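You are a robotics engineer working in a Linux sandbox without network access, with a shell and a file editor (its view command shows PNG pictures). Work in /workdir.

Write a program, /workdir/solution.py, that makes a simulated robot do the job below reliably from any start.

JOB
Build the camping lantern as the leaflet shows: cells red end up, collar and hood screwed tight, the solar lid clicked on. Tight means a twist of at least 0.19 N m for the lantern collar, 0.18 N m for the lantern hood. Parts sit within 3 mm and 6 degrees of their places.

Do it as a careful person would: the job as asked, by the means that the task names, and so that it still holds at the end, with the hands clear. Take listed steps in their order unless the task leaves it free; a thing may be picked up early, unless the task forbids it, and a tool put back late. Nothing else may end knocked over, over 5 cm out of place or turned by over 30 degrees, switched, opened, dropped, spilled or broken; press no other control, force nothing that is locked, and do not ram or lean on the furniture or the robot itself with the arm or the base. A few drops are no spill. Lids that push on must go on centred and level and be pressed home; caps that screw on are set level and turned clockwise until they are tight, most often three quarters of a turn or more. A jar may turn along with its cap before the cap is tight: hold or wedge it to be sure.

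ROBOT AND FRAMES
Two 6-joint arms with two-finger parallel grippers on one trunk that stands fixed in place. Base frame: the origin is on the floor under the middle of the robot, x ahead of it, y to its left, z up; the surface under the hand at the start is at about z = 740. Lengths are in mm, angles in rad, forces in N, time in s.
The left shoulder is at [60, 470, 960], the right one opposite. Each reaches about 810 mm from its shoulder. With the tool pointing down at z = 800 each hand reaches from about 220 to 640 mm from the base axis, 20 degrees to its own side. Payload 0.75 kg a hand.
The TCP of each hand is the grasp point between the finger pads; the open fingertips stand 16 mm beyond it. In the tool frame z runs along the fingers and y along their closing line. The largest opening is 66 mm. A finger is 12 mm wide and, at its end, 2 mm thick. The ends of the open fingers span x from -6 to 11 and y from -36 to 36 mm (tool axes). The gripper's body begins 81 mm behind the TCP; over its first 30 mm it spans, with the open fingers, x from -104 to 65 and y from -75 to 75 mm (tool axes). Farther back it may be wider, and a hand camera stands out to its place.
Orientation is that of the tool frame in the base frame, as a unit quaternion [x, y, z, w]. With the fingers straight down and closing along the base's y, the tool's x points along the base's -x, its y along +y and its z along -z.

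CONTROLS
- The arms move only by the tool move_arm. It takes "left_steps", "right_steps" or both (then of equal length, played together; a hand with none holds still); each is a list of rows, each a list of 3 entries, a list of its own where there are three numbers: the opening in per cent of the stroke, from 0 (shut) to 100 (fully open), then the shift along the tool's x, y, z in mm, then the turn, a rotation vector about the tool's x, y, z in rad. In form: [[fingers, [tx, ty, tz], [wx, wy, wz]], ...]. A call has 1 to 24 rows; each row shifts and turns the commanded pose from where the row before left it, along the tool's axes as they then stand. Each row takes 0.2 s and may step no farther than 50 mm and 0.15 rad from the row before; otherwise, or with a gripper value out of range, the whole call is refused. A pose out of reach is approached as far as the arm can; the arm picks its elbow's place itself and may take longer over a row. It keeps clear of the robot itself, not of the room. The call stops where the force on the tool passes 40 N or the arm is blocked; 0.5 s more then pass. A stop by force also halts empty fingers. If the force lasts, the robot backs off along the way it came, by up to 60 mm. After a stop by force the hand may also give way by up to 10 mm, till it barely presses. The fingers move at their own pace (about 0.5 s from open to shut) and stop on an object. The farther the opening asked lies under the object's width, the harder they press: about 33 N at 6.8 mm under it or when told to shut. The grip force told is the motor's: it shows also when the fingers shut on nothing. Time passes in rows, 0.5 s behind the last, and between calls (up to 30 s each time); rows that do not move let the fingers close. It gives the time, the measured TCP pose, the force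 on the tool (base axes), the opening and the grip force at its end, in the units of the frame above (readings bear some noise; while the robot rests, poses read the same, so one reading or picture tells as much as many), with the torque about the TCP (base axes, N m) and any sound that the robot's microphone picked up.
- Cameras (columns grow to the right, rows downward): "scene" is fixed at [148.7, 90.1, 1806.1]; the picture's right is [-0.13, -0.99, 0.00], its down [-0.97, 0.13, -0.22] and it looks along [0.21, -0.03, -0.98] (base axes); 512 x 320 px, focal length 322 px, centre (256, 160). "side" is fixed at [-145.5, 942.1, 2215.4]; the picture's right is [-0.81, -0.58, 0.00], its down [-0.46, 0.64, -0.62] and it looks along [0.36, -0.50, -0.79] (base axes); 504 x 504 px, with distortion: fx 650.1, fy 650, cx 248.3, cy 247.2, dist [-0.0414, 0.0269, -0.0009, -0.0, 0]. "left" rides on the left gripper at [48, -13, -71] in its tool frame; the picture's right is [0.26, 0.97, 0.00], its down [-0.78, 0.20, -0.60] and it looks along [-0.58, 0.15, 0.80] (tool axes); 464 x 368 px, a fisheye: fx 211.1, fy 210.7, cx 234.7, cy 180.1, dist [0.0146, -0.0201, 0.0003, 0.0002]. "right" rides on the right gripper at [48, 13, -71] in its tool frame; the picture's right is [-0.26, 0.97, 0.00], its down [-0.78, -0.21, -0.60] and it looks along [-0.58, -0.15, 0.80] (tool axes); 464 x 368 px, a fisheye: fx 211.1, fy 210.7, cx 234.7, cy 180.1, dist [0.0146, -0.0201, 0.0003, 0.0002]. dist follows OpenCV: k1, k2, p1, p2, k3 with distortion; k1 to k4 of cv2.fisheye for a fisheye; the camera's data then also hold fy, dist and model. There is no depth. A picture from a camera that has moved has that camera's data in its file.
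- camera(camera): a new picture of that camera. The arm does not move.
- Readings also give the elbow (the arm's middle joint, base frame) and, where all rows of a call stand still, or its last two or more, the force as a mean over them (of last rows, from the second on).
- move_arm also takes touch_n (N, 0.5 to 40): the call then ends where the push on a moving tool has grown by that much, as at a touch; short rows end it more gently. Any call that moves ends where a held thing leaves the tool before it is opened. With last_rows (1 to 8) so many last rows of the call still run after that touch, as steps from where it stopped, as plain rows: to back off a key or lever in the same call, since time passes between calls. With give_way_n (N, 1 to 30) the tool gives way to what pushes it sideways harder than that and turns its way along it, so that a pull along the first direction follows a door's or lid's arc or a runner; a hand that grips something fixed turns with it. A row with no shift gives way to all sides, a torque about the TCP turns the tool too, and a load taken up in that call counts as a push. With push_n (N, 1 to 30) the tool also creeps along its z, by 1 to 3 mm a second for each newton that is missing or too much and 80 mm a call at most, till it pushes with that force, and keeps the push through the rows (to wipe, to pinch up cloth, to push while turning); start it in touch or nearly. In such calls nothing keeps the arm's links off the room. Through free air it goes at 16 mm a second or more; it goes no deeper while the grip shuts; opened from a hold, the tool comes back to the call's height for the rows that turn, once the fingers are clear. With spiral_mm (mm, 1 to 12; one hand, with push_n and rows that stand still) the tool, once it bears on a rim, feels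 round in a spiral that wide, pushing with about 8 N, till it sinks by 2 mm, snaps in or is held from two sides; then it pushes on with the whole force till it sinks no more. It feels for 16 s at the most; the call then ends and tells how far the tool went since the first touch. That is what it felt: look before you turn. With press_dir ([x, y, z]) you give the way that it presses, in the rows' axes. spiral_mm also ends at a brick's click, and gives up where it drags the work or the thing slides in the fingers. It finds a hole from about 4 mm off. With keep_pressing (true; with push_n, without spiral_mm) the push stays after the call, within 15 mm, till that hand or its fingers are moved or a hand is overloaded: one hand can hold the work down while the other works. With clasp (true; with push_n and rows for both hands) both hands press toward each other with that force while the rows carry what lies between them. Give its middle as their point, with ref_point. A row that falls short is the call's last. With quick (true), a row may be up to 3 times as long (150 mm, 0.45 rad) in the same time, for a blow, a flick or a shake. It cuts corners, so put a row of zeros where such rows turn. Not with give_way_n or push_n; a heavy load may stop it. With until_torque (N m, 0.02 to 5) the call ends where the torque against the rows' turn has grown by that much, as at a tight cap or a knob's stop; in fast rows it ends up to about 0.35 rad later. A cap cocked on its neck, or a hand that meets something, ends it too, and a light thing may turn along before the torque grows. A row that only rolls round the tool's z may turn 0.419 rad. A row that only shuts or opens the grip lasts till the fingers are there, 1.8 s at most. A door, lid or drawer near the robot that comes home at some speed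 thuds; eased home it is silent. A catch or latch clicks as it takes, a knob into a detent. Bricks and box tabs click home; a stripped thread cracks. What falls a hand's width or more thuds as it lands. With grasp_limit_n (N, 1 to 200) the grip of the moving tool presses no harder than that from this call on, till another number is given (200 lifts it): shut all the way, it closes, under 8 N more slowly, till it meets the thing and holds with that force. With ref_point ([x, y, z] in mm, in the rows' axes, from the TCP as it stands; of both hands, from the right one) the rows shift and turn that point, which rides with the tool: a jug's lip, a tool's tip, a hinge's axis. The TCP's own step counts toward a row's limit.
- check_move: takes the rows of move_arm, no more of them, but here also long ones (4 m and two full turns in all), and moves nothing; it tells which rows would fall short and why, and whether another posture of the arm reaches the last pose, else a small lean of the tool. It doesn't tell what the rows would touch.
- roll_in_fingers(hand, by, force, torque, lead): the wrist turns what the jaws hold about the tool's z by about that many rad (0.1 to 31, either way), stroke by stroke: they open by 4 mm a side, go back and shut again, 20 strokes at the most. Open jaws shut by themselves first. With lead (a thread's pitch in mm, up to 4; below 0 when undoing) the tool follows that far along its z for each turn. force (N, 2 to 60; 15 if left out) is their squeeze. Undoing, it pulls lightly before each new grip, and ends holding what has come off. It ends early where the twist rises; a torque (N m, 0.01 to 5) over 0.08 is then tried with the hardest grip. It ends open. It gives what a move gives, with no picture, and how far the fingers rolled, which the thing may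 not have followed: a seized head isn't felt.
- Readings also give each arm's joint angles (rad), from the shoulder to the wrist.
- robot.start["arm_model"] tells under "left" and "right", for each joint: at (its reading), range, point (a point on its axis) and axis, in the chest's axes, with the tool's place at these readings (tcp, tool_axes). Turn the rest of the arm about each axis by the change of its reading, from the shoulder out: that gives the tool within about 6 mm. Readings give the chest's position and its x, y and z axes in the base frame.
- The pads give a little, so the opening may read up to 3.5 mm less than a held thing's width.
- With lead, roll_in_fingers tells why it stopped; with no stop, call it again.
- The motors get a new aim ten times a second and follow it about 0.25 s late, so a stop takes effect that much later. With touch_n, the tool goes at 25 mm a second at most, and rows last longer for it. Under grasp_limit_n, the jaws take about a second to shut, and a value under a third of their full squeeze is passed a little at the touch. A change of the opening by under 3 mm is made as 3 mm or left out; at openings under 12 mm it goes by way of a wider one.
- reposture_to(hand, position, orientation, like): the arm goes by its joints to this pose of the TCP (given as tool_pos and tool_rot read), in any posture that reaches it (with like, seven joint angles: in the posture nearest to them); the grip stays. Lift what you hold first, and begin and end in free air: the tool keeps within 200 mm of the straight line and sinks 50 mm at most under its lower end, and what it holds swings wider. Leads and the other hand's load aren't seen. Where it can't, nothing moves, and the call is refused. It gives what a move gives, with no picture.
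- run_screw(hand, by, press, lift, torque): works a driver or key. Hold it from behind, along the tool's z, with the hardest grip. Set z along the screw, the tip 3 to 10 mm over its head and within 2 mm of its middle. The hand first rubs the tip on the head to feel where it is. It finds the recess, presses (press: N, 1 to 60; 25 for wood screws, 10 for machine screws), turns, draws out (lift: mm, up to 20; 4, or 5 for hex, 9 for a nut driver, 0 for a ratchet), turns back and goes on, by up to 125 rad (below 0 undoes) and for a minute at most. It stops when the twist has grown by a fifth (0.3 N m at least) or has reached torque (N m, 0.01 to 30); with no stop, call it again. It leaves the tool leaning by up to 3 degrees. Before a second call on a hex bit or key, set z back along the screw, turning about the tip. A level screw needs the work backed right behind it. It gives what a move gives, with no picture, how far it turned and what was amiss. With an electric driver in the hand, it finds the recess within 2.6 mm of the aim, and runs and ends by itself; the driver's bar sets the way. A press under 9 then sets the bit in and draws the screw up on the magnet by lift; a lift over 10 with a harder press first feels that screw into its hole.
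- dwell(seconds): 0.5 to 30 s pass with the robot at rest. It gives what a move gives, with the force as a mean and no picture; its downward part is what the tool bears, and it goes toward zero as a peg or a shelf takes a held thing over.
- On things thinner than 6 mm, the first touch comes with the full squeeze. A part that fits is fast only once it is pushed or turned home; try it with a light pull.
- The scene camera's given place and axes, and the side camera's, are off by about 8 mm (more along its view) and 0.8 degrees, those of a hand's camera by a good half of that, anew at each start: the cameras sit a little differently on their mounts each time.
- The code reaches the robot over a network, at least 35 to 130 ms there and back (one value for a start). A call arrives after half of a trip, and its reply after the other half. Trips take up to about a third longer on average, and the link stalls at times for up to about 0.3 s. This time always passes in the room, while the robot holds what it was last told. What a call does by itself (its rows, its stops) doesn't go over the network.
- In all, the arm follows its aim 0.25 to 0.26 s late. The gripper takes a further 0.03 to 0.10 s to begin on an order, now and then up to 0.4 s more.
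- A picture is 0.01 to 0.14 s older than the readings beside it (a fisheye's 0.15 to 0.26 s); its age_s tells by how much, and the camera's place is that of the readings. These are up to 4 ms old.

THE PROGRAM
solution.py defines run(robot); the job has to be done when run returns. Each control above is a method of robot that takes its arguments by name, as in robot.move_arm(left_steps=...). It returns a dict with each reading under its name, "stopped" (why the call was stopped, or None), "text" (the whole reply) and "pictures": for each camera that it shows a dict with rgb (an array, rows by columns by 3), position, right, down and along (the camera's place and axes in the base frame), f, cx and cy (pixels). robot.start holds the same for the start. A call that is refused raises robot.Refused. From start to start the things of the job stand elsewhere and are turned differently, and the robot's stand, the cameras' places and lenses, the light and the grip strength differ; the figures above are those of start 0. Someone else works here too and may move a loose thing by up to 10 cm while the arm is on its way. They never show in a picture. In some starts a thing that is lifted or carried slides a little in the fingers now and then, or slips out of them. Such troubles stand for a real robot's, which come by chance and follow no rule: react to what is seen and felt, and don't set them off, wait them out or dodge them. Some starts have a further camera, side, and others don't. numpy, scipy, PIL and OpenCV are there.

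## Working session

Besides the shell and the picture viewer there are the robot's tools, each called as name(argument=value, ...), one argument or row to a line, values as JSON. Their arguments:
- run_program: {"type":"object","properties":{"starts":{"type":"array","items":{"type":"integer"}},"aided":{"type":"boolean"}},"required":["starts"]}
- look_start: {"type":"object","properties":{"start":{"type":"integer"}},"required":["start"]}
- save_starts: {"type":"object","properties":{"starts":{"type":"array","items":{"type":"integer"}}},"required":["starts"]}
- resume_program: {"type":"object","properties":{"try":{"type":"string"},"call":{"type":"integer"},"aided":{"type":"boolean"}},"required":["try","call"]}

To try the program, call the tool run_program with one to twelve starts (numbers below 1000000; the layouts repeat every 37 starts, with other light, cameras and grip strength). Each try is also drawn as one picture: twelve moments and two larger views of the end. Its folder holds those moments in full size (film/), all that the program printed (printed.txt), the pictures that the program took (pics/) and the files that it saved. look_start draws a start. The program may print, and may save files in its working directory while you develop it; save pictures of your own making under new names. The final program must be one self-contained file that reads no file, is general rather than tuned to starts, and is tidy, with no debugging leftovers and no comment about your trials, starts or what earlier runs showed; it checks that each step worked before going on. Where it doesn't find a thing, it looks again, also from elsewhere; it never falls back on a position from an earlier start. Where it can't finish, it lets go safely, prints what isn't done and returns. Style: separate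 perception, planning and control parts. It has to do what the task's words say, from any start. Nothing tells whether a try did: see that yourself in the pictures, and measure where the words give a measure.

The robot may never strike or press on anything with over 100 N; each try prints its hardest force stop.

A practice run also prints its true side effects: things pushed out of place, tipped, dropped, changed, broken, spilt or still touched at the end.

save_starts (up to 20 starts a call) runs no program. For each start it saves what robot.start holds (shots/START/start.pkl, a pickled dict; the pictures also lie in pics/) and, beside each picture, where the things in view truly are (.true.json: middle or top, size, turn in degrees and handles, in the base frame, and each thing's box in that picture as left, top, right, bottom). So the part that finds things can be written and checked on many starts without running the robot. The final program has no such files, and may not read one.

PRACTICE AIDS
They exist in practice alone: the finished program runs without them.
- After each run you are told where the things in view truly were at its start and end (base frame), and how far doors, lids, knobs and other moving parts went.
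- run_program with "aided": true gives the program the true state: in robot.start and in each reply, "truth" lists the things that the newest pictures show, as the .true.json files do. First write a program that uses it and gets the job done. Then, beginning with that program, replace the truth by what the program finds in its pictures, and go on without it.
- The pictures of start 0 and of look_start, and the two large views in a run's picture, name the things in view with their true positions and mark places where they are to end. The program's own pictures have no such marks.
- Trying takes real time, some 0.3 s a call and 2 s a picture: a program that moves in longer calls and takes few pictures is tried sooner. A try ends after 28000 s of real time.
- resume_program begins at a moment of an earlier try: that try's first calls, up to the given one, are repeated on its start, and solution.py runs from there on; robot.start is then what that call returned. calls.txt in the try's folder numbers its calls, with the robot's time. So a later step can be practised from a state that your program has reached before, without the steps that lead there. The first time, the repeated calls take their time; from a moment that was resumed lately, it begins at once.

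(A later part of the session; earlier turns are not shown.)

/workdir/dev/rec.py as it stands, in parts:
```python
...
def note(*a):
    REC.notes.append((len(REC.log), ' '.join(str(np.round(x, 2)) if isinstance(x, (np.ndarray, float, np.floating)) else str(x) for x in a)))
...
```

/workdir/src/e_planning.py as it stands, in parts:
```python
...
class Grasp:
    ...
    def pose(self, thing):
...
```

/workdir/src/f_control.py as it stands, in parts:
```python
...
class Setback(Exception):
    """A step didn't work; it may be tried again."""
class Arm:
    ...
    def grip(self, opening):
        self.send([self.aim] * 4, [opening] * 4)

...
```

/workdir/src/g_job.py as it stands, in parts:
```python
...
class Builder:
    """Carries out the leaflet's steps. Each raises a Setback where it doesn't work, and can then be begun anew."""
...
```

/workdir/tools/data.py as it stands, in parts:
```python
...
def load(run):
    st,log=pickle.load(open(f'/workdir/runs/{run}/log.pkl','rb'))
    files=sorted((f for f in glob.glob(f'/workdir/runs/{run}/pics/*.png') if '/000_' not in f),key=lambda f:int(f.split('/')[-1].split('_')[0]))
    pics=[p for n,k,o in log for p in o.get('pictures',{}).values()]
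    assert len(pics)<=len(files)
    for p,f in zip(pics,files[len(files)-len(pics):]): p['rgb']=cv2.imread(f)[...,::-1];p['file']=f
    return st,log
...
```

run_program(
  starts=[149,156,157,158,159,162,163,166,167,168,169,170],
  aided=true,
)

```text
start 149: the program ran to its end; ended at 1133 s after 890 calls; force stops 0; side effects: none; picture: runs/014_start149/film.png
truly, at the start (base frame, mm): lantern foot middle [500.0, -6.0, 760.0], turned -134.0 degrees; lantern cell middle [289.0, 288.0, 765.0], turned -2.0 degrees; lantern cell middle [567.0, 276.0, 765.0], turned 111.0 degrees; lantern cell middle [383.0, 230.0, 769.0], turned -90.0 degrees; lamp tower middle [586.0, 91.0, 760.0], turned 65.0 degrees; lantern globe middle [447.0, 140.0, 770.0], turned 26.0 degrees; mirror cone middle [406.0, -217.0, 749.0], turned -66.0 degrees; lantern collar middle [314.0, 205.0, 793.0], turned -70.0 degrees; lantern hood middle [409.0, -126.0, 749.0], turned -80.0 degrees; solar lid middle [333.0, 37.0, 745.0], turned -162.0 degrees; green solar torch middle [340.0, -565.0, 764.0], turned -90.0 degrees
truly, at the end (base frame, mm): lantern foot middle [493.0, 236.0, 760.0], turned -153.0 degrees; lantern cell middle [479.0, 237.0, 769.0], turned 35.0 degrees; lantern cell middle [501.0, 247.0, 769.0], turned 9.0 degrees; lantern cell middle [500.0, 224.0, 769.0], turned -118.0 degrees; lamp tower middle [494.0, 236.0, 827.0], turned -164.0 degrees; lantern globe middle [494.0, 236.0, 831.0], turned 110.0 degrees; mirror cone middle [494.0, 236.0, 858.0], turned 23.0 degrees; lantern collar middle [493.0, 236.0, 823.0], turned 66.0 degrees; lantern hood middle [493.0, 236.0, 876.0], turned 4.0 degrees; solar lid middle [493.0, 236.0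, 886.0], turned -33.0 degrees; green solar torch middle [340.0, -565.0, 764.0], turned -90.0 degrees; orange plug middle [501.0, 596.0, 746.0], turned -90.0 degrees; torch box lid flap middle [353.0, -687.0, 741.0], turned to -0.0 degrees (shut 90.0, open 0.0)
truly, parts that move: torch box lid flap turns from 90 (shut) to 0 (open) degrees: -0 at the start, -0 to -0 on the way, -0 at the end; torch box right lid wing turns from 90 (shut) to 0 (open) degrees: 0 at the start, 0 to 0 on the way, 0 at the end; torch box left lid wing turns from 90 (shut) to 0 (open) degrees: 0 at the start, 0 to 0 on the way, 0 at the end; torch box lid turns from 90 (shut) to 0 (open) degrees: 0 at the start, 0 to 0 on the way, 0 at the end
The lantern is built: collar and hood felt tight, and the lid clicked.

start 156: the program ran to its end; ended at 1139 s after 964 calls; force stops 0; side effects: none; picture: runs/014_start156/film.png
truly, at the start (base frame, mm): lantern foot middle [547.0, -109.0, 760.0], turned 169.0 degrees; lantern cell middle [368.0, 314.0, 765.0], turned 88.0 degrees; lantern cell middle [433.0, 325.0, 769.0], turned -90.0 degrees; lantern cell middle [557.0, -35.0, 765.0], turned -163.0 degrees; lamp tower middle [355.0, 44.0, 760.0], turned -175.0 degrees; lantern globe middle [546.0, 261.0, 770.0], turned -127.0 degrees; mirror cone middle [352.0, -38.0, 749.0], turned 142.0 degrees; lantern collar middle [454.0, -21.0, 793.0], turned -31.0 degrees; lantern hood middle [390.0, -136.0, 749.0], turned -83.0 degrees; solar lid middle [544.0, 46.0, 745.0], turned -78.0 degrees
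truly, at the end (base frame, mm): lantern foot middle [406.0, 119.0, 760.0], turned 136.0 degrees; lantern cell middle [420.0, 115.0, 769.0], turned 101.0 degrees; lantern cell middle [403.0, 132.0, 769.0], turned -145.0 degrees; lantern cell middle [397.0, 109.0, 769.0], turned 56.0 degrees; lamp tower middle [406.0, 118.0, 827.0], turned -60.0 degrees; lantern globe middle [406.0, 118.0, 831.0], turned -78.0 degrees; mirror cone middle [406.0, 119.0, 858.0], turned 168.0 degrees; lantern collar middle [406.0, 119.0, 823.0], turned 122.0 degrees; lantern hood middle [406.0, 119.0, 876.0], turned -16.0 degrees; solar lid middle [406.0, 119.0, 886.0], turned -5.0 degrees; green solar torch middle [390.0, -515.0, 764.0], turned -90.0 degrees; torch box lid flap middle [403.0, -637.0, 741.0], turned to -0.0 degrees (shut 90.0, open 0.0); torch box left lid wing middle [277.0, -740.0, 741.0], turned to 0.0 degrees (shut 90.0, open 0.0); torch box lid middle [403.0, -744.0, 741.0], turned to 0.0 degrees (shut 90.0, open 0.0); orange plug middle [551.0, 646.0, 746.0], turned -90.0 degrees
truly, parts that move: torch box lid flap turns from 90 (shut) to 0 (open) degrees: -0 at the start, -0 to -0 on the way, -0 at the end; torch box left lid wing turns from 90 (shut) to 0 (open) degrees: 0 at the start, 0 to 0 on the way, 0 at the end; torch box lid turns from 90 (shut) to 0 (open) degrees: 0 at the start, 0 to 0 on the way, 0 at the end; torch box right lid wing turns from 90 (shut) to 0 (open) degrees: 0 at the start, 0 to 0 on the way, 0 at the end
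The lantern is built: collar and hood felt tight, and the lid clicked.

start 157: the program ran to its end; ended at 1051 s after 862 calls; force stops 0; side effects: none; picture: runs/014_start157/film.png
truly, at the start (base frame, mm): lantern foot middle [316.0, 93.0, 760.0], turned -7.0 degrees; lantern cell middle [435.0, 353.0, 765.0], turned 31.0 degrees; lantern cell middle [395.0, -15.0, 765.0], turned 9.0 degrees; lantern cell middle [463.0, -42.0, 765.0], turned -108.0 degrees; lamp tower middle [523.0, 10.0, 760.0], turned 142.0 degrees; lantern globe middle [299.0, -41.0, 770.0], turned 17.0 degrees; mirror cone middle [445.0, -176.0, 749.0], turned -119.0 degrees; lantern collar middle [391.0, -79.0, 793.0], turned -84.0 degrees; lantern hood middle [542.0, -213.0, 749.0], turned 71.0 degrees; solar lid middle [384.0, -296.0, 745.0], turned -21.0 degrees; lantern leaflet middle [729.0, 24.0, 873.0], turned -91.0 degrees
truly, at the end (base frame, mm): lantern foot middle [307.0, -157.0, 760.0], turned 3.0 degrees; lantern cell middle [306.0, -143.0, 769.0], turned 51.0 degrees; lantern cell middle [295.0, -165.0, 769.0], turned 7.0 degrees; lantern cell middle [320.0, -164.0, 769.0], turned -164.0 degrees; lamp tower middle [307.0, -157.0, 827.0], turned 10.0 degrees; lantern globe middle [307.0, -158.0, 831.0], turned -114.0 degrees; mirror cone middle [306.0, -158.0, 858.0], turned 130.0 degrees; lantern collar middle [307.0, -157.0, 823.0], turned 73.0 degrees; lantern hood middle [307.0, -157.0, 876.0], turned 170.0 degrees; solar lid middle [307.0, -157.0, 886.0], turned -97.0 degrees; green solar torch middle [340.0, -615.0, 764.0], turned -90.0 degrees; orange plug middle [501.0, 546.0, 746.0], turned -90.0 degrees; torch box lid flap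 middle [353.0, -737.0, 741.0], turned to -0.0 degrees (shut 90.0, open 0.0)
truly, parts that move: torch box lid flap turns from 90 (shut) to 0 (open) degrees: -0 at the start, -0 to -0 on the way, -0 at the end
The lantern is built: collar and hood felt tight, and the lid clicked.

start 158: the program ran to its end; ended at 1032 s after 868 calls; force stops 0; side effects: none; picture: runs/014_start158/film.png
truly, at the start (base frame, mm): lantern foot middle [463.0, 91.0, 760.0], turned 179.0 degrees; lantern cell middle [550.0, 351.0, 765.0], turned -98.0 degrees; lantern cell middle [556.0, 289.0, 765.0], turned 76.0 degrees; lantern cell middle [551.0, 169.0, 765.0], turned 2.0 degrees; lamp tower middle [499.0, 265.0, 760.0], turned 54.0 degrees; lantern globe middle [446.0, -42.0, 770.0], turned -16.0 degrees; mirror cone middle [488.0, -177.0, 749.0], turned 99.0 degrees; lantern collar middle [565.0, -4.0, 793.0], turned -17.0 degrees; lantern hood middle [350.0, -93.0, 749.0], turned -148.0 degrees; solar lid middle [605.0, -164.0, 745.0], turned -8.0 degrees; lantern leaflet middle [730.0, 110.0, 873.0], turned -90.0 degrees; orange plug middle [500.0, 646.0, 746.0], turned -90.0 degrees
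truly, at the end (base frame, mm): lantern foot middle [299.0, 27.0, 760.0], turned 159.0 degrees; lantern cell middle [313.0, 30.0, 769.0], turned 106.0 degrees; lantern cell middle [294.0, 14.0, 769.0], turned -7.0 degrees; lantern cell middle [291.0, 39.0, 769.0], turned -17.0 degrees; lamp tower middle [300.0, 27.0, 827.0], turned 113.0 degrees; lantern globe middle [299.0, 27.0, 831.0], turned -116.0 degrees; mirror cone middle [299.0, 27.0, 858.0], turned 22.0 degrees; lantern collar middle [299.0, 27.0, 823.0], turned 124.0 degrees; lantern hood middle [299.0, 27.0, 876.0], turned -51.0 degrees; solar lid middle [299.0, 27.0, 886.0], turned -83.0 degrees; green solar torch middle [340.0, -514.0, 764.0], turned -90.0 degrees; torch box lid flap middle [353.0, -637.0, 741.0], turned to -0.0 degrees (shut 90.0, open 0.0); orange plug middle [500.0, 646.0, 746.0], turned -90.0 degrees; torch box left lid wing middle [227.0, -740.0, 741.0], turned to 0.0 degrees (shut 90.0, open 0.0); torch box lid middle [353.0, -744.0, 741.0], turned to 0.0 degrees (shut 90.0, open 0.0)
truly, parts that move: torch box lid flap turns from 90 (shut) to 0 (open) degrees: -0 at the start, -0 to -0 on the way, -0 at the end; torch box left lid wing turns from 90 (shut) to 0 (open) degrees: 0 at the start, 0 to 0 on the way, 0 at the end; torch box lid turns from 90 (shut) to 0 (open) degrees: 0 at the start, 0 to 0 on the way, 0 at the end; torch box right lid wing turns from 90 (shut) to 0 (open) degrees: 0 at the start, 0 to 0 on the way, 0 at the end
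The lantern is built: collar and hood felt tight, and the lid clicked.

start 159: the program ran to its end; ended at 1088 s after 908 calls; force stops 0; side effects: none; picture: runs/014_start159/film.png
truly, at the start (base frame, mm): lantern foot middle [286.0, 220.0, 760.0], turned -176.0 degrees; lantern cell middle [548.0, 270.0, 765.0], turned 59.0 degrees; lantern cell middle [383.0, 275.0, 769.0], turned -90.0 degrees; lantern cell middle [540.0, 115.0, 765.0], turned -5.0 degrees; lamp tower middle [467.0, 109.0, 760.0], turned -58.0 degrees; lantern globe middle [551.0, 8.0, 770.0], turned -123.0 degrees; mirror cone middle [325.0, -222.0, 749.0], turned -27.0 degrees; lantern collar middle [507.0, 190.0, 793.0], turned -72.0 degrees; lantern hood middle [372.0, -63.0, 749.0], turned -180.0 degrees; solar lid middle [320.0, 72.0, 745.0], turned -39.0 degrees; orange plug middle [501.0, 596.0, 746.0], turned -90.0 degrees; lantern leaflet middle [735.0, 50.0, 873.0], turned -88.0 degrees
truly, at the end (base frame, mm): lantern foot middle [310.0, 175.0, 760.0], turned 142.0 degrees; lantern cell middle [304.0, 188.0, 769.0], turned -127.0 degrees; lantern cell middle [301.0, 164.0, 769.0], turned -95.0 degrees; lamp tower middle [310.0, 175.0, 827.0], turned 5.0 degrees; lantern globe middle [310.0, 174.0, 831.0], turned -45.0 degrees; mirror cone middle [310.0, 175.0, 858.0], turned 53.0 degrees; lantern collar middle [310.0, 175.0, 823.0], turned 35.0 degrees; lantern hood middle [310.0, 175.0, 876.0], turned -89.0 degrees; solar lid middle [310.0, 175.0, 886.0], turned 57.0 degrees; green solar torch middle [340.0, -564.0, 764.0], turned -90.0 degrees; orange plug middle [501.0, 596.0, 746.0], turned -90.0 degrees; torch box lid flap middle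 [353.0, -687.0, 741.0], turned to -0.0 degrees (shut 90.0, open 0.0)
truly, parts that move: torch box lid flap turns from 90 (shut) to 0 (open) degrees: -0 at the start, -0 to -0 on the way, -0 at the end; torch box right lid wing turns from 90 (shut) to 0 (open) degrees: 0 at the start, 0 to 0 on the way, 0 at the end; torch box lid turns from 90 (shut) to 0 (open) degrees: 0 at the start, 0 to 0 on the way, 0 at the end; torch box left lid wing turns from 90 (shut) to 0 (open) degrees: 0 at the start, 0 to 0 on the way, 0 at the end
The lantern is built: collar and hood felt tight, and the lid clicked.

start 162: the program ran to its end; ended at 1030 s after 866 calls; force stops 0; side effects: none; picture: runs/014_start162/film.png
truly, at the start (base frame, mm): lantern foot middle [476.0, -42.0, 760.0], turned 168.0 degrees; lantern cell middle [443.0, 230.0, 765.0], turned 71.0 degrees; lantern cell middle [475.0, 99.0, 765.0], turned -21.0 degrees; lantern cell middle [512.0, 19.0, 765.0], turned 152.0 degrees; lamp tower middle [287.0, 293.0, 760.0], turned -103.0 degrees; lantern globe middle [432.0, -325.0, 770.0], turned 27.0 degrees; mirror cone middle [636.0, -278.0, 749.0], turned 39.0 degrees; lantern collar middle [448.0, -170.0, 793.0], turned 85.0 degrees; lantern hood middle [386.0, -39.0, 749.0], turned -156.0 degrees; solar lid middle [310.0, -167.0, 745.0], turned -54.0 degrees
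truly, at the end (base frame, mm): lantern foot middle [295.0, 24.0, 760.0], turned 118.0 degrees; lantern cell middle [296.0, 37.0, 769.0], turned 13.0 degrees; lantern cell middle [306.0, 16.0, 769.0], turned -11.0 degrees; lantern cell middle [282.0, 17.0, 769.0], turned 43.0 degrees; lamp tower middle [295.0, 24.0, 827.0], turned -46.0 degrees; lantern globe middle [295.0, 24.0, 831.0], turned -48.0 degrees; mirror cone middle [294.0, 24.0, 858.0], turned -34.0 degrees; lantern collar middle [295.0, 24.0, 823.0], turned -129.0 degrees; lantern hood middle [295.0, 24.0, 876.0], turned -106.0 degrees; solar lid middle [295.0, 24.0, 886.0], turned -125.0 degrees; green solar torch middle [340.0, -665.0, 764.0], turned -90.0 degrees; orange plug middle [501.0, 496.0, 746.0], turned -90.0 degrees
truly, parts that move: torch box lid flap turns from 90 (shut) to 0 (open) degrees: -0 at the start, -0 to -0 on the way, -0 at the end
The lantern is built: collar and hood felt tight, and the lid clicked.

start 163: the program ran to its end; ended at 1003 s after 853 calls; force stops 0; side effects: none; picture: runs/014_start163/film.png
truly, at the start (base frame, mm): lantern foot middle [363.0, 83.0, 760.0], turned -43.0 degrees; lantern cell middle [473.0, 349.0, 765.0], turned -10.0 degrees; lantern cell middle [524.0, 231.0, 765.0], turned -8.0 degrees; lantern cell middle [468.0, 172.0, 765.0], turned 76.0 degrees; lamp tower middle [565.0, 134.0, 760.0], turned -88.0 degrees; lantern globe middle [543.0, -73.0, 770.0], turned -19.0 degrees; mirror cone middle [320.0, -223.0, 749.0], turned -129.0 degrees; lantern collar middle [476.0, 66.0, 793.0], turned 45.0 degrees; lantern hood middle [459.0, -155.0, 749.0], turned -93.0 degrees; solar lid middle [315.0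, -86.0, 745.0], turned -90.0 degrees
truly, at the end (base frame, mm): lantern foot middle [298.0, 22.0, 760.0], turned -60.0 degrees; lantern cell middle [286.0, 29.0, 769.0], turned -22.0 degrees; lantern cell middle [298.0, 7.0, 769.0], turned -73.0 degrees; lantern cell middle [310.0, 29.0, 769.0], turned -35.0 degrees; lamp tower middle [298.0, 21.0, 827.0], turned -9.0 degrees; lantern globe middle [299.0, 21.0, 831.0], turned -119.0 degrees; mirror cone middle [299.0, 21.0, 858.0], turned 132.0 degrees; lantern collar middle [298.0, 22.0, 823.0], turned 150.0 degrees; lantern hood middle [298.0, 22.0, 876.0], turned 16.0 degrees; solar lid middle [298.0, 22.0, 886.0], turned -92.0 degrees; green solar torch middle [340.0, -565.0, 764.0], turned -90.0 degrees; orange plug middle [501.0, 596.0, 746.0], turned -90.0 degrees; torch box lid flap middle [353.0, -687.0, 741.0], turned to -0.0 degrees (shut 90.0, open 0.0)
truly, parts that move: torch box lid flap turns from 90 (shut) to 0 (open) degrees: -0 at the start, -0 to -0 on the way, -0 at the end; torch box right lid wing turns from 90 (shut) to 0 (open) degrees: 0 at the start, 0 to 0 on the way, 0 at the end; torch box lid turns from 90 (shut) to 0 (open) degrees: 0 at the start, 0 to 0 on the way, 0 at the end; torch box left lid wing turns from 90 (shut) to 0 (open) degrees: 0 at the start, 0 to 0 on the way, 0 at the end
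The lantern is built: collar and hood felt tight, and the lid clicked.

start 166: the program ran to its end; ended at 982 s after 804 calls; force stops 0; side effects: none; picture: runs/014_start166/film.png
truly, at the start (base frame, mm): lantern foot middle [307.0, 31.0, 760.0], turned 171.0 degrees; lantern cell middle [386.0, 282.0, 765.0], turned 109.0 degrees; lantern cell middle [335.0, 111.0, 765.0], turned 153.0 degrees; lantern cell middle [477.0, 71.0, 765.0], turned 61.0 degrees; lamp tower middle [388.0, 63.0, 760.0], turned 161.0 degrees; lantern globe middle [440.0, -128.0, 770.0], turned -90.0 degrees; mirror cone middle [527.0, -9.0, 749.0], turned 35.0 degrees; lantern collar middle [316.0, -88.0, 793.0], turned 132.0 degrees; lantern hood middle [553.0, -167.0, 749.0], turned -91.0 degrees; solar lid middle [311.0, -321.0, 745.0], turned -105.0 degrees
truly, at the end (base frame, mm): lantern foot middle [300.0, 24.0, 760.0], turned 91.0 degrees; lantern cell middle [307.0, 36.0, 769.0], turned 35.0 degrees; lantern cell middle [307.0, 11.0, 769.0], turned 147.0 degrees; lantern cell middle [286.0, 23.0, 769.0], turned -76.0 degrees; lamp tower middle [299.0, 24.0, 827.0], turned -150.0 degrees; lantern globe middle [300.0, 24.0, 831.0], turned 151.0 degrees; mirror cone middle [299.0, 24.0, 858.0], turned -93.0 degrees; lantern collar middle [300.0, 24.0, 823.0], turned -117.0 degrees; lantern hood middle [300.0, 24.0, 876.0], turned -16.0 degrees; solar lid middle [300.0, 24.0, 886.0], turned -172.0 degrees; orange plug middle [501.0, 496.0, 746.0], turned -90.0 degrees; green solar torch middle [340.0, -665.0, 764.0], turned -90.0 degrees
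truly, parts that move: torch box lid flap turns from 90 (shut) to 0 (open) degrees: -0 at the start, -0 to -0 on the way, -0 at the end
The lantern is built: collar and hood felt tight, and the lid clicked.

start 167: the program ran to its end; ended at 1077 s after 856 calls; force stops 0; side effects: none; picture: runs/014_start167/film.png
truly, at the start (base frame, mm): lantern foot middle [536.0, -9.0, 760.0], turned 75.0 degrees; lantern cell middle [297.0, 186.0, 765.0], turned 156.0 degrees; lantern cell middle [355.0, 156.0, 765.0], turned 114.0 degrees; lantern cell middle [384.0, 39.0, 765.0], turned -81.0 degrees; lamp tower middle [344.0, -50.0, 760.0], turned -78.0 degrees; lantern globe middle [627.0, -249.0, 770.0], turned 89.0 degrees; mirror cone middle [314.0, -232.0, 749.0], turned 156.0 degrees; lantern collar middle [565.0, 110.0, 793.0], turned 66.0 degrees; lantern hood middle [489.0, -121.0, 749.0], turned 124.0 degrees; solar lid middle [321.0, -364.0, 745.0], turned -17.0 degrees
truly, at the end (base frame, mm): lantern foot middle [297.0, 22.0, 760.0], turned 24.0 degrees; lantern cell middle [291.0, 35.0, 769.0], turned 142.0 degrees; lantern cell middle [289.0, 11.0, 769.0], turned -12.0 degrees; lantern cell middle [311.0, 20.0, 769.0], turned 144.0 degrees; lamp tower middle [296.0, 22.0, 827.0], turned -85.0 degrees; lantern globe middle [296.0, 22.0, 831.0], turned 13.0 degrees; mirror cone middle [297.0, 23.0, 858.0], turned 53.0 degrees; lantern collar middle [297.0, 22.0, 823.0], turned 163.0 degrees; lantern hood middle [297.0, 22.0, 876.0], turned -127.0 degrees; solar lid middle [297.0, 22.0, 886.0], turned -74.0 degrees; orange plug middle [501.0, 496.0, 746.0], turned -90.0 degrees; green solar torch middle [340.0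, -664.0, 764.0], turned -90.0 degrees
truly, parts that move: torch box lid flap turns from 90 (shut) to 0 (open) degrees: -0 at the start, -0 to -0 on the way, -0 at the end
The lantern is built: collar and hood felt tight, and the lid clicked.

start 168: the program ran to its end; ended at 1026 s after 832 calls; force stops 0; side effects: none; picture: runs/014_start168/film.png
truly, at the start (base frame, mm): lantern foot middle [360.0, 288.0, 760.0], turned 25.0 degrees; lantern cell middle [571.0, 401.0, 765.0], turned -111.0 degrees; lantern cell middle [460.0, 290.0, 765.0], turned 127.0 degrees; lantern cell middle [483.0, 97.0, 765.0], turned 136.0 degrees; lamp tower middle [379.0, 93.0, 760.0], turned -86.0 degrees; lantern globe middle [560.0, 309.0, 770.0], turned 31.0 degrees; mirror cone middle [554.0, -143.0, 749.0], turned -95.0 degrees; lantern collar middle [506.0, 168.0, 793.0], turned -38.0 degrees; lantern hood middle [418.0, -180.0, 749.0], turned 86.0 degrees; solar lid middle [591.0, 76.0, 745.0], turned -102.0 degrees
truly, at the end (base frame, mm): lantern foot middle [359.0, 181.0, 760.0], turned -1.0 degrees; lantern cell middle [370.0, 174.0, 769.0], turned -135.0 degrees; lantern cell middle [346.0, 174.0, 769.0], turned -3.0 degrees; lantern cell middle [359.0, 195.0, 769.0], turned 74.0 degrees; lamp tower middle [359.0, 180.0, 827.0], turned -19.0 degrees; lantern globe middle [359.0, 180.0, 831.0], turned 84.0 degrees; mirror cone middle [360.0, 180.0, 858.0], turned -7.0 degrees; lantern collar middle [359.0, 181.0, 823.0], turned 79.0 degrees; lantern hood middle [359.0, 181.0, 876.0], turned 171.0 degrees; solar lid middle [359.0, 181.0, 886.0], turned -6.0 degrees; green solar torch middle [390.0, -515.0, 764.0], turned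 -90.0 degrees; torch box lid flap middle [403.0, -637.0, 741.0], turned to -0.0 degrees (shut 90.0, open 0.0); torch box left lid wing middle [277.0, -740.0, 741.0], turned to 0.0 degrees (shut 90.0, open 0.0); orange plug middle [551.0, 646.0, 746.0], turned -90.0 degrees; torch box lid middle [403.0, -744.0, 741.0], turned to 0.0 degrees (shut 90.0, open 0.0)
truly, parts that move: torch box lid flap turns from 90 (shut) to 0 (open) degrees: -0 at the start, -0 to -0 on the way, -0 at the end; torch box left lid wing turns from 90 (shut) to 0 (open) degrees: 0 at the start, 0 to 0 on the way, 0 at the end; torch box lid turns from 90 (shut) to 0 (open) degrees: 0 at the start, 0 to 0 on the way, 0 at the end; torch box right lid wing turns from 90 (shut) to 0 (open) degrees: 0 at the start, 0 to 0 on the way, 0 at the end
The lantern is built: collar and hood felt tight, and the lid clicked.

start 169: the program ran to its end; ended at 1134 s after 913 calls; force stops 0; side effects: none; picture: runs/014_start169/film.png
truly, at the start (base frame, mm): lantern foot middle [464.0, -104.0, 760.0], turned -1.0 degrees; lantern cell middle [422.0, 316.0, 765.0], turned 171.0 degrees; lantern cell middle [510.0, 241.0, 765.0], turned -87.0 degrees; lantern cell middle [356.0, 104.0, 765.0], turned 169.0 degrees; lamp tower middle [377.0, -15.0, 760.0], turned -161.0 degrees; lantern globe middle [504.0, 38.0, 770.0], turned -179.0 degrees; mirror cone middle [387.0, -186.0, 749.0], turned 56.0 degrees; lantern collar middle [334.0, -89.0, 793.0], turned 7.0 degrees; lantern hood middle [562.0, -63.0, 749.0], turned 119.0 degrees; solar lid middle [476.0, -361.0, 745.0], turned -86.0 degrees; lantern leaflet middle [721.0, -102.0, 873.0], turned -92.0 degrees
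truly, at the end (base frame, mm): lantern foot middle [297.0, 28.0, 760.0], turned -58.0 degrees; lantern cell middle [298.0, 14.0, 769.0], turned 107.0 degrees; lantern cell middle [309.0, 35.0, 769.0], turned 151.0 degrees; lantern cell middle [284.0, 35.0, 769.0], turned 115.0 degrees; lamp tower middle [296.0, 28.0, 827.0], turned 30.0 degrees; lantern globe middle [297.0, 28.0, 831.0], turned -122.0 degrees; mirror cone middle [296.0, 28.0, 858.0], turned -52.0 degrees; lantern collar middle [297.0, 28.0, 823.0], turned 149.0 degrees; lantern hood middle [297.0, 28.0, 876.0], turned -151.0 degrees; solar lid middle [297.0, 28.0, 886.0], turned -136.0 degrees; orange plug middle [501.0, 496.0, 746.0], turned -90.0 degrees; green solar torch middle [340.0, -665.0, 764.0], turned -90.0 degrees
truly, parts that move: torch box lid flap turns from 90 (shut) to 0 (open) degrees: -0 at the start, -0 to -0 on the way, -0 at the end
The lantern is built: collar and hood felt tight, and the lid clicked.

start 170: the program ran to its end; ended at 1070 s after 907 calls; force stops 0; side effects: none; picture: runs/014_start170/film.png
truly, at the start (base frame, mm): lantern foot middle [484.0, -148.0, 760.0], turned -86.0 degrees; lantern cell middle [300.0, 180.0, 765.0], turned -106.0 degrees; lantern cell middle [428.0, 82.0, 765.0], turned -148.0 degrees; lantern cell middle [363.0, 24.0, 765.0], turned -106.0 degrees; lamp tower middle [487.0, 42.0, 760.0], turned 157.0 degrees; lantern globe middle [479.0, -273.0, 770.0], turned -171.0 degrees; mirror cone middle [310.0, -172.0, 749.0], turned -3.0 degrees; lantern collar middle [395.0, -165.0, 793.0], turned -116.0 degrees; lantern hood middle [480.0, -37.0, 749.0], turned -19.0 degrees; solar lid middle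 [334.0, -331.0, 745.0], turned -50.0 degrees; lantern leaflet middle [713.0, 63.0, 873.0], turned -91.0 degrees
truly, at the end (base frame, mm): lantern foot middle [289.0, -21.0, 760.0], turned -132.0 degrees; lantern cell middle [276.0, -26.0, 769.0], turned 145.0 degrees; lantern cell middle [299.0, -31.0, 769.0], turned -143.0 degrees; lantern cell middle [292.0, -7.0, 769.0], turned -163.0 degrees; lamp tower middle [289.0, -21.0, 827.0], turned -136.0 degrees; lantern globe middle [290.0, -21.0, 831.0], turned 103.0 degrees; mirror cone middle [290.0, -21.0, 858.0], turned -116.0 degrees; lantern collar middle [289.0, -21.0, 823.0], turned 24.0 degrees; lantern hood middle [289.0, -21.0, 876.0], turned 77.0 degrees; solar lid middle [289.0, -21.0, 886.0], turned -129.0 degrees; orange plug middle [501.0, 496.0, 746.0], turned -90.0 degrees; green solar torch middle [340.0, -664.0, 764.0], turned -90.0 degrees
truly, parts that move: torch box lid flap turns from 90 (shut) to 0 (open) degrees: -0 at the start, -0 to -0 on the way, -0 at the end
The lantern is built: collar and hood felt tight, and the lid clicked.
```

```bash
cd /workdir; python3 tools/stats.py 014 | cut -c1-250; python3 tools/events.py 014 | cut -c1-200 | head -40; python3 tools/tight.py 014; python3 - <<'E'
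import pickle
st,log=pickle.load(open('/workdir/runs/014_start159/log.pkl','rb'))
last=None
for k,(n,kw,o) in enumerate(log):
    c=[tuple(round(x) for x in t['centre']) for t in o.get('truth',[]) if 'cell' in t['name']]
    if len(c)==3: last=(k,c)
print(len(log),last)
E
```

```text
014_start158 {'FORGET lid [ 600.82 -155.18 740.11]': 2, "SETBACK the lid isn't where it was": 1}
014_start162 {'FORGET collar [ 453.54 -170.11 740.09]': 1}
014_start169 {'FORGET collar [330.92 -91.67 739.93]': 1}
014_start170 {'FORGET lid [ 334.73 -331.74 740.02]': 2, "SETBACK the lid isn't where it was": 1}
gap cell       n=40 12.2 12.5 12.5 .. 12.6 .. 12.8 12.8 12.8
gap collar     n=40 55.5 55.6 55.7 .. 56.4 .. 57.0 57.0 57.0
gap cone       n=17 51.1 51.2 51.6 .. 53.5 .. 53.6 53.6 53.8
gap foot       n=17 55.2 55.4 55.4 .. 56.6 .. 57.1 57.2 57.2
gap globe      n=16 51.8 51.8 51.8 .. 52.5 .. 52.8 52.8 52.9
gap hood       n=75 56.1 56.2 56.2 .. 56.6 .. 57.0 57.0 57.2
gap lid        n=15 51.1 51.3 51.4 .. 51.6 .. 51.9 51.9 52.1
gap tower      n=16 17.0 17.1 17.1 .. 17.4 .. 19.0 19.5 19.7
gapz           n=236 -2.9 -2.5 -2.4 .. -0.1 .. 1.6 1.7 2.4
inhand cell    n=81 0.44 0.55 0.65 .. 0.82 .. 0.97
inhand collar  n=35 0.70 0.73 0.74 .. 0.83 .. 0.96
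inhand cone    n=40 0.80 0.83 0.83 .. 0.97 .. 1.00
inhand foot    n=34 0.66 0.69 0.69 .. 0.84 .. 0.88
inhand globe   n=32 0.62 0.65 0.68 .. 0.99 .. 1.00
inhand hood    n=38 0.82 0.84 0.84 .. 0.88 .. 0.94
inhand lid     n=31 0.61 0.62 0.63 .. 0.74 .. 0.80
inhand shift   n=330 0.0 0.0 0.0 .. 0.3 .. 2.4 3.0 3.5
inhand tower   n=39 0.57 0.78 0.78 .. 0.89 .. 1.00
lantern        n=298 0.44 0.49 0.50 .. 0.82 .. 1.00
loc cell       n=40 0.60 0.62 0.63 .. 0.91 .. 0.97
loc collar     n=15 0.89 0.89 0.89 .. 0.92 .. 1.00
loc cone       n=17 0.92 0.96 0.97 .. 0.98 .. 1.00
loc foot       n=29 0.86 0.86 0.86 .. 0.91 .. 0.99
loc globe      n=16 0.93 1.00 1.00 .. 1.00 .. 1.00
loc hood       n=18 0.87 0.92 0.92 .. 0.95 .. 0.99
loc lid        n=17 0.00 0.00 0.69 .. 0.78 .. 0.83
loc tower      n=16 0.70 0.72 0.72 .. 0.83 .. 0.99
peck cell      n=37 16.4 17.1 17.2 .. 18.0 .. 18.6 18.7 18.7 18.7 18.8 19.0 19.1 36.1
peck collar    n=17 34.2 34.6 34.8 .. 35.5 .. 35.5 35.9 37.7 39.3 39.6 39.9 40.3 40.4
peck cone      n=20 109.1 109.8 110.1 .. 111.5 .. 123.6 123.6 123.6 123.7 123.7 123.9 124.0 135.7
peck globe     n=12 60.0 60.1 60.6 .. 60.9 .. 60.8 60.9 61.0 61.0 61.1 61.3 61.3 61.6
peck hood      n=16 129.1 129.5 129.6 .. 129.9 .. 129.9 129.9 130.0 130.1 135.8 136.0 136.2 136.3
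peck lid       n=12 142.3 142.7 142.9 .. 143.0 .. 142.9 142.9 143.0 143.1 143.1 143.1 143.2 143.2
peck tower     n=25 67.3 67.4 67.5 .. 122.6 .. 125.4 125.5 125.6 125.7 125.7 136.2 136.7 136.8
top cell       n=36 0.5 1.0 1.5 .. 2.7 .. 3.6 3.7 4.0
top collar     n=37 30.1 30.3 30.4 .. 31.6 .. 32.3 32.4 32.6
top cone       n=12 108.5 108.6 108.7 .. 108.8 .. 108.9 109.0 109.3
top globe      n=12 60.5 60.6 60.7 .. 60.7 .. 60.8 60.9 61.0
top hood       n=69 126.1 126.3 126.5 .. 127.2 .. 127.6 127.6 127.6
top lid        n=12 141.1 141.1 141.2 .. 141.3 .. 141.4 141.4 141.5
top tower      n=12 66.8 67.7 67.8 .. 68.1 .. 68.6 68.7 68.9
topsup cell    n=36 0.42 0.43 0.44 .. 0.57 .. 0.68
topsup collar  n=37 0.87 0.88 0.90 .. 0.96 .. 1.00
topsup cone    n=12 0.58 0.73 0.77 .. 0.84 .. 0.92
topsup globe   n=12 0.92 0.99 1.00 .. 1.00 .. 1.00
topsup hood    n=69 0.80 0.81 0.82 .. 0.87 .. 0.99
topsup lid     n=12 0.71 0.72 0.72 .. 0.74 .. 0.90
topsup tower   n=12 0.67 0.68 0.70 .. 0.75 .. 0.88
014_start149
   412 t=539 SLID tower [6. 3. 5.] z778 tilt 0 gap 17
014_start156
   276 t=349 SLID cell [ 1. -1. -4.] z782 tilt 1 gap 12
014_start157
   785 t=961 SLID hood [ 0. -1.  4.] z876 tilt 0 gap 56
014_start158
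   771 t=931 MOVED lid 60 (hand 403)
014_start159
   700 t=826 SLID hood [-7. -8. -4.] z771 tilt 1 gap 57
014_start162
   99 t=133 MOVED collar 73 (hand 273)
014_start169
   813 t=1012 SLID hood [ 0. -0.  4.] z876 tilt 0 gap 57
   838 t=1044 SLID hood [-0.  1.  4.] z876 tilt 0 gap 57
014_start170
   803 t=944 SLID hood [0. 0. 4.] z876 tilt 0 gap 55
   824 t=971 SLID hood [-1.  1.  5.] z876 tilt 0 gap 56
   847 t=1006 MOVED lid 17 (hand 363)
start149 collar total 717 free 0.07 last [0.25 0.3  0.33] F 13.0 deg past .19: 28 gapmin 55.9
start149 hood   total 1504 free 0.08 last [0.27 0.33 0.37] F 14.5 deg past .19: 45 gapmin 56.6
start156 collar total 717 free 0.08 last [0.24 0.31 0.3 ] F 13.0 deg past .19: 30 gapmin 55.7
start156 hood   total 1495 free 0.07 last [0.3  0.28 0.34] F 13.0 deg past .19: 49 gapmin 56.3
start157 collar total 716 free 0.08 last [0.27 0.29 0.36] F 13.0 deg past .19: 7 gapmin 56.0
start157 hood   total 1496 free 0.07 last [0.24 0.31 0.36] F 19.0 deg past .19: 32 gapmin 56.5
start158 collar total 720 free 0.09 last [0.24 0.28 0.47] F 16.0 deg past .19: 11 gapmin 55.8
start158 hood   total 1493 free 0.08 last [0.24 0.34 0.3 ] F 19.0 deg past .19: 44 gapmin 56.6
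start159 collar total 722 free 0.10 last [0.26 0.32 0.28] F 14.5 deg past .19: 11 gapmin 55.6
start159 hood   total 1498 free 0.07 last [0.12 0.34 0.35] F 19.0 deg past .19: 30 gapmin 56.3
start162 collar total 720 free 0.08 last [0.23 0.3  0.45] F 16.0 deg past .19: 11 gapmin 56.4
start162 hood   total 1493 free 0.06 last [0.25 0.3  0.35] F 19.0 deg past .19: 40 gapmin 56.4
start163 collar total 720 free 0.10 last [0.29 0.3  0.5 ] F 16.0 deg past .19: 12 gapmin 55.5
start163 hood   total 1493 free 0.07 last [0.27 0.3  0.32] F 14.5 deg past .19: 11 gapmin 55.5
start166 collar total 717 free 0.11 last [0.17 0.32 0.3 ] F 14.5 deg past .19: 10 gapmin 55.6
start166 hood   total 1511 free 0.10 last [0.27 0.32 0.37] F 19.0 deg past .19: 15 gapmin 56.3
start167 collar total 717 free 0.10 last [0.19 0.29 0.34] F 14.5 deg past .19: 11 gapmin 55.5
start167 hood   total 1489 free 0.08 last [0.28 0.3  0.32] F 19.0 deg past .19: 31 gapmin 56.2
start168 collar total 720 free 0.11 last [0.28 0.3  0.31] F 13.0 deg past .19: 7 gapmin 55.7
start168 hood   total 1499 free 0.08 last [0.28 0.32 0.29] F 13.0 deg past .19: 31 gapmin 55.4
start169 collar total 720 free 0.10 last [0.23 0.26 0.4 ] F 16.0 deg past .19: 6 gapmin 55.7
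start169 hood   total 1502 free 0.08 last [0.25 0.3  0.34] F 19.0 deg past .19: 29 gapmin 55.2
start170 collar total 719 free 0.08 last [0.24 0.3  0.31] F 14.5 deg past .19: 12 gapmin 55.9
start170 hood   total 1491 free 0.06 last [0.27 0.22 0.37] F 11.5 deg past .19: 15 gapmin 55.3
908 (907, [(323, 173, 769), (304, 188, 769), (301, 164, 769)])
```

View /workdir/runs/014_start159/film.png

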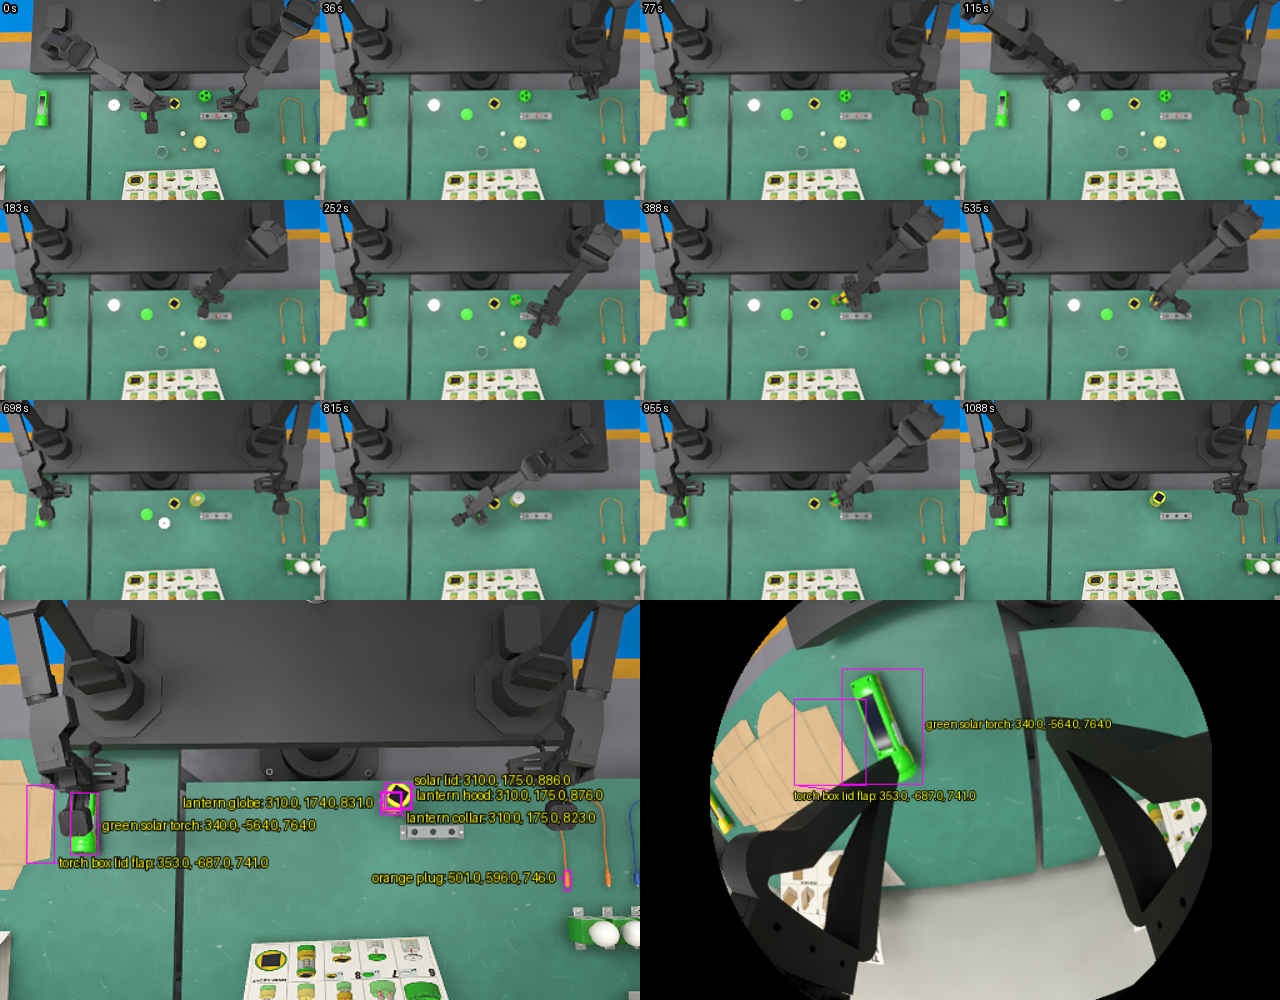

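```bash
cd /workdir && cat > dev/drop.py <<'E'
_travel = Builder.travel
_DROPPED, _RNG = [], None
DROP_KINDS = ("foot", "cell", "collar", "tower", "globe", "cone", "hood", "lid")
DROP_P = 0.35
def _mytravel(b, arm, goal):
    global _RNG
    if _RNG is None: _RNG = np.random.default_rng(int(abs(b.arms[0].model.mount.p.sum() + b.arms[0].q.sum()) * 1e5))
    if not arm.held or arm.held.kind in _DROPPED or arm.held.kind not in DROP_KINDS or _RNG.random() > DROP_P:
        return _travel(b, arm, goal)
    send = arm.send
    def cut(aims, openings=None):
        del arm.send
        if len(aims) < 4: return send(aims, openings)
        i = int(_RNG.integers(1, len(aims)))
        aims = (list(aims) + [aims[-1]] * 3)[:i + 3]
        _DROPPED.append(arm.held.kind)
        send(aims, [0] * i + [min(arm.gap + 6, 66)] * 3)
        note("INJECT", arm.held.kind, i, arm.pose.p)
        arm.grip(0)
        raise Setback("injected")
    arm.send = cut
    try: _travel(b, arm, goal)
    finally: arm.__dict__.pop('send', None)
Builder.travel = _mytravel
E
cat tools/build.py; python3 tools/build.py dev/drop.py dev/rec.py
```

```text
import sys,glob
files=sorted(glob.glob('/workdir/src/[a-z]_*.py'))+sys.argv[1:]
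parts=[''.join(l for l in open(f) if '# build:drop' not in l and (sys.argv[1:] or '# build:note' not in l)).strip('\n') for f in files]
open('/workdir/solution.py','w').write('\n\n\n'.join(parts)+'\n')
compile(open('/workdir/solution.py').read(),'solution.py','exec')
```

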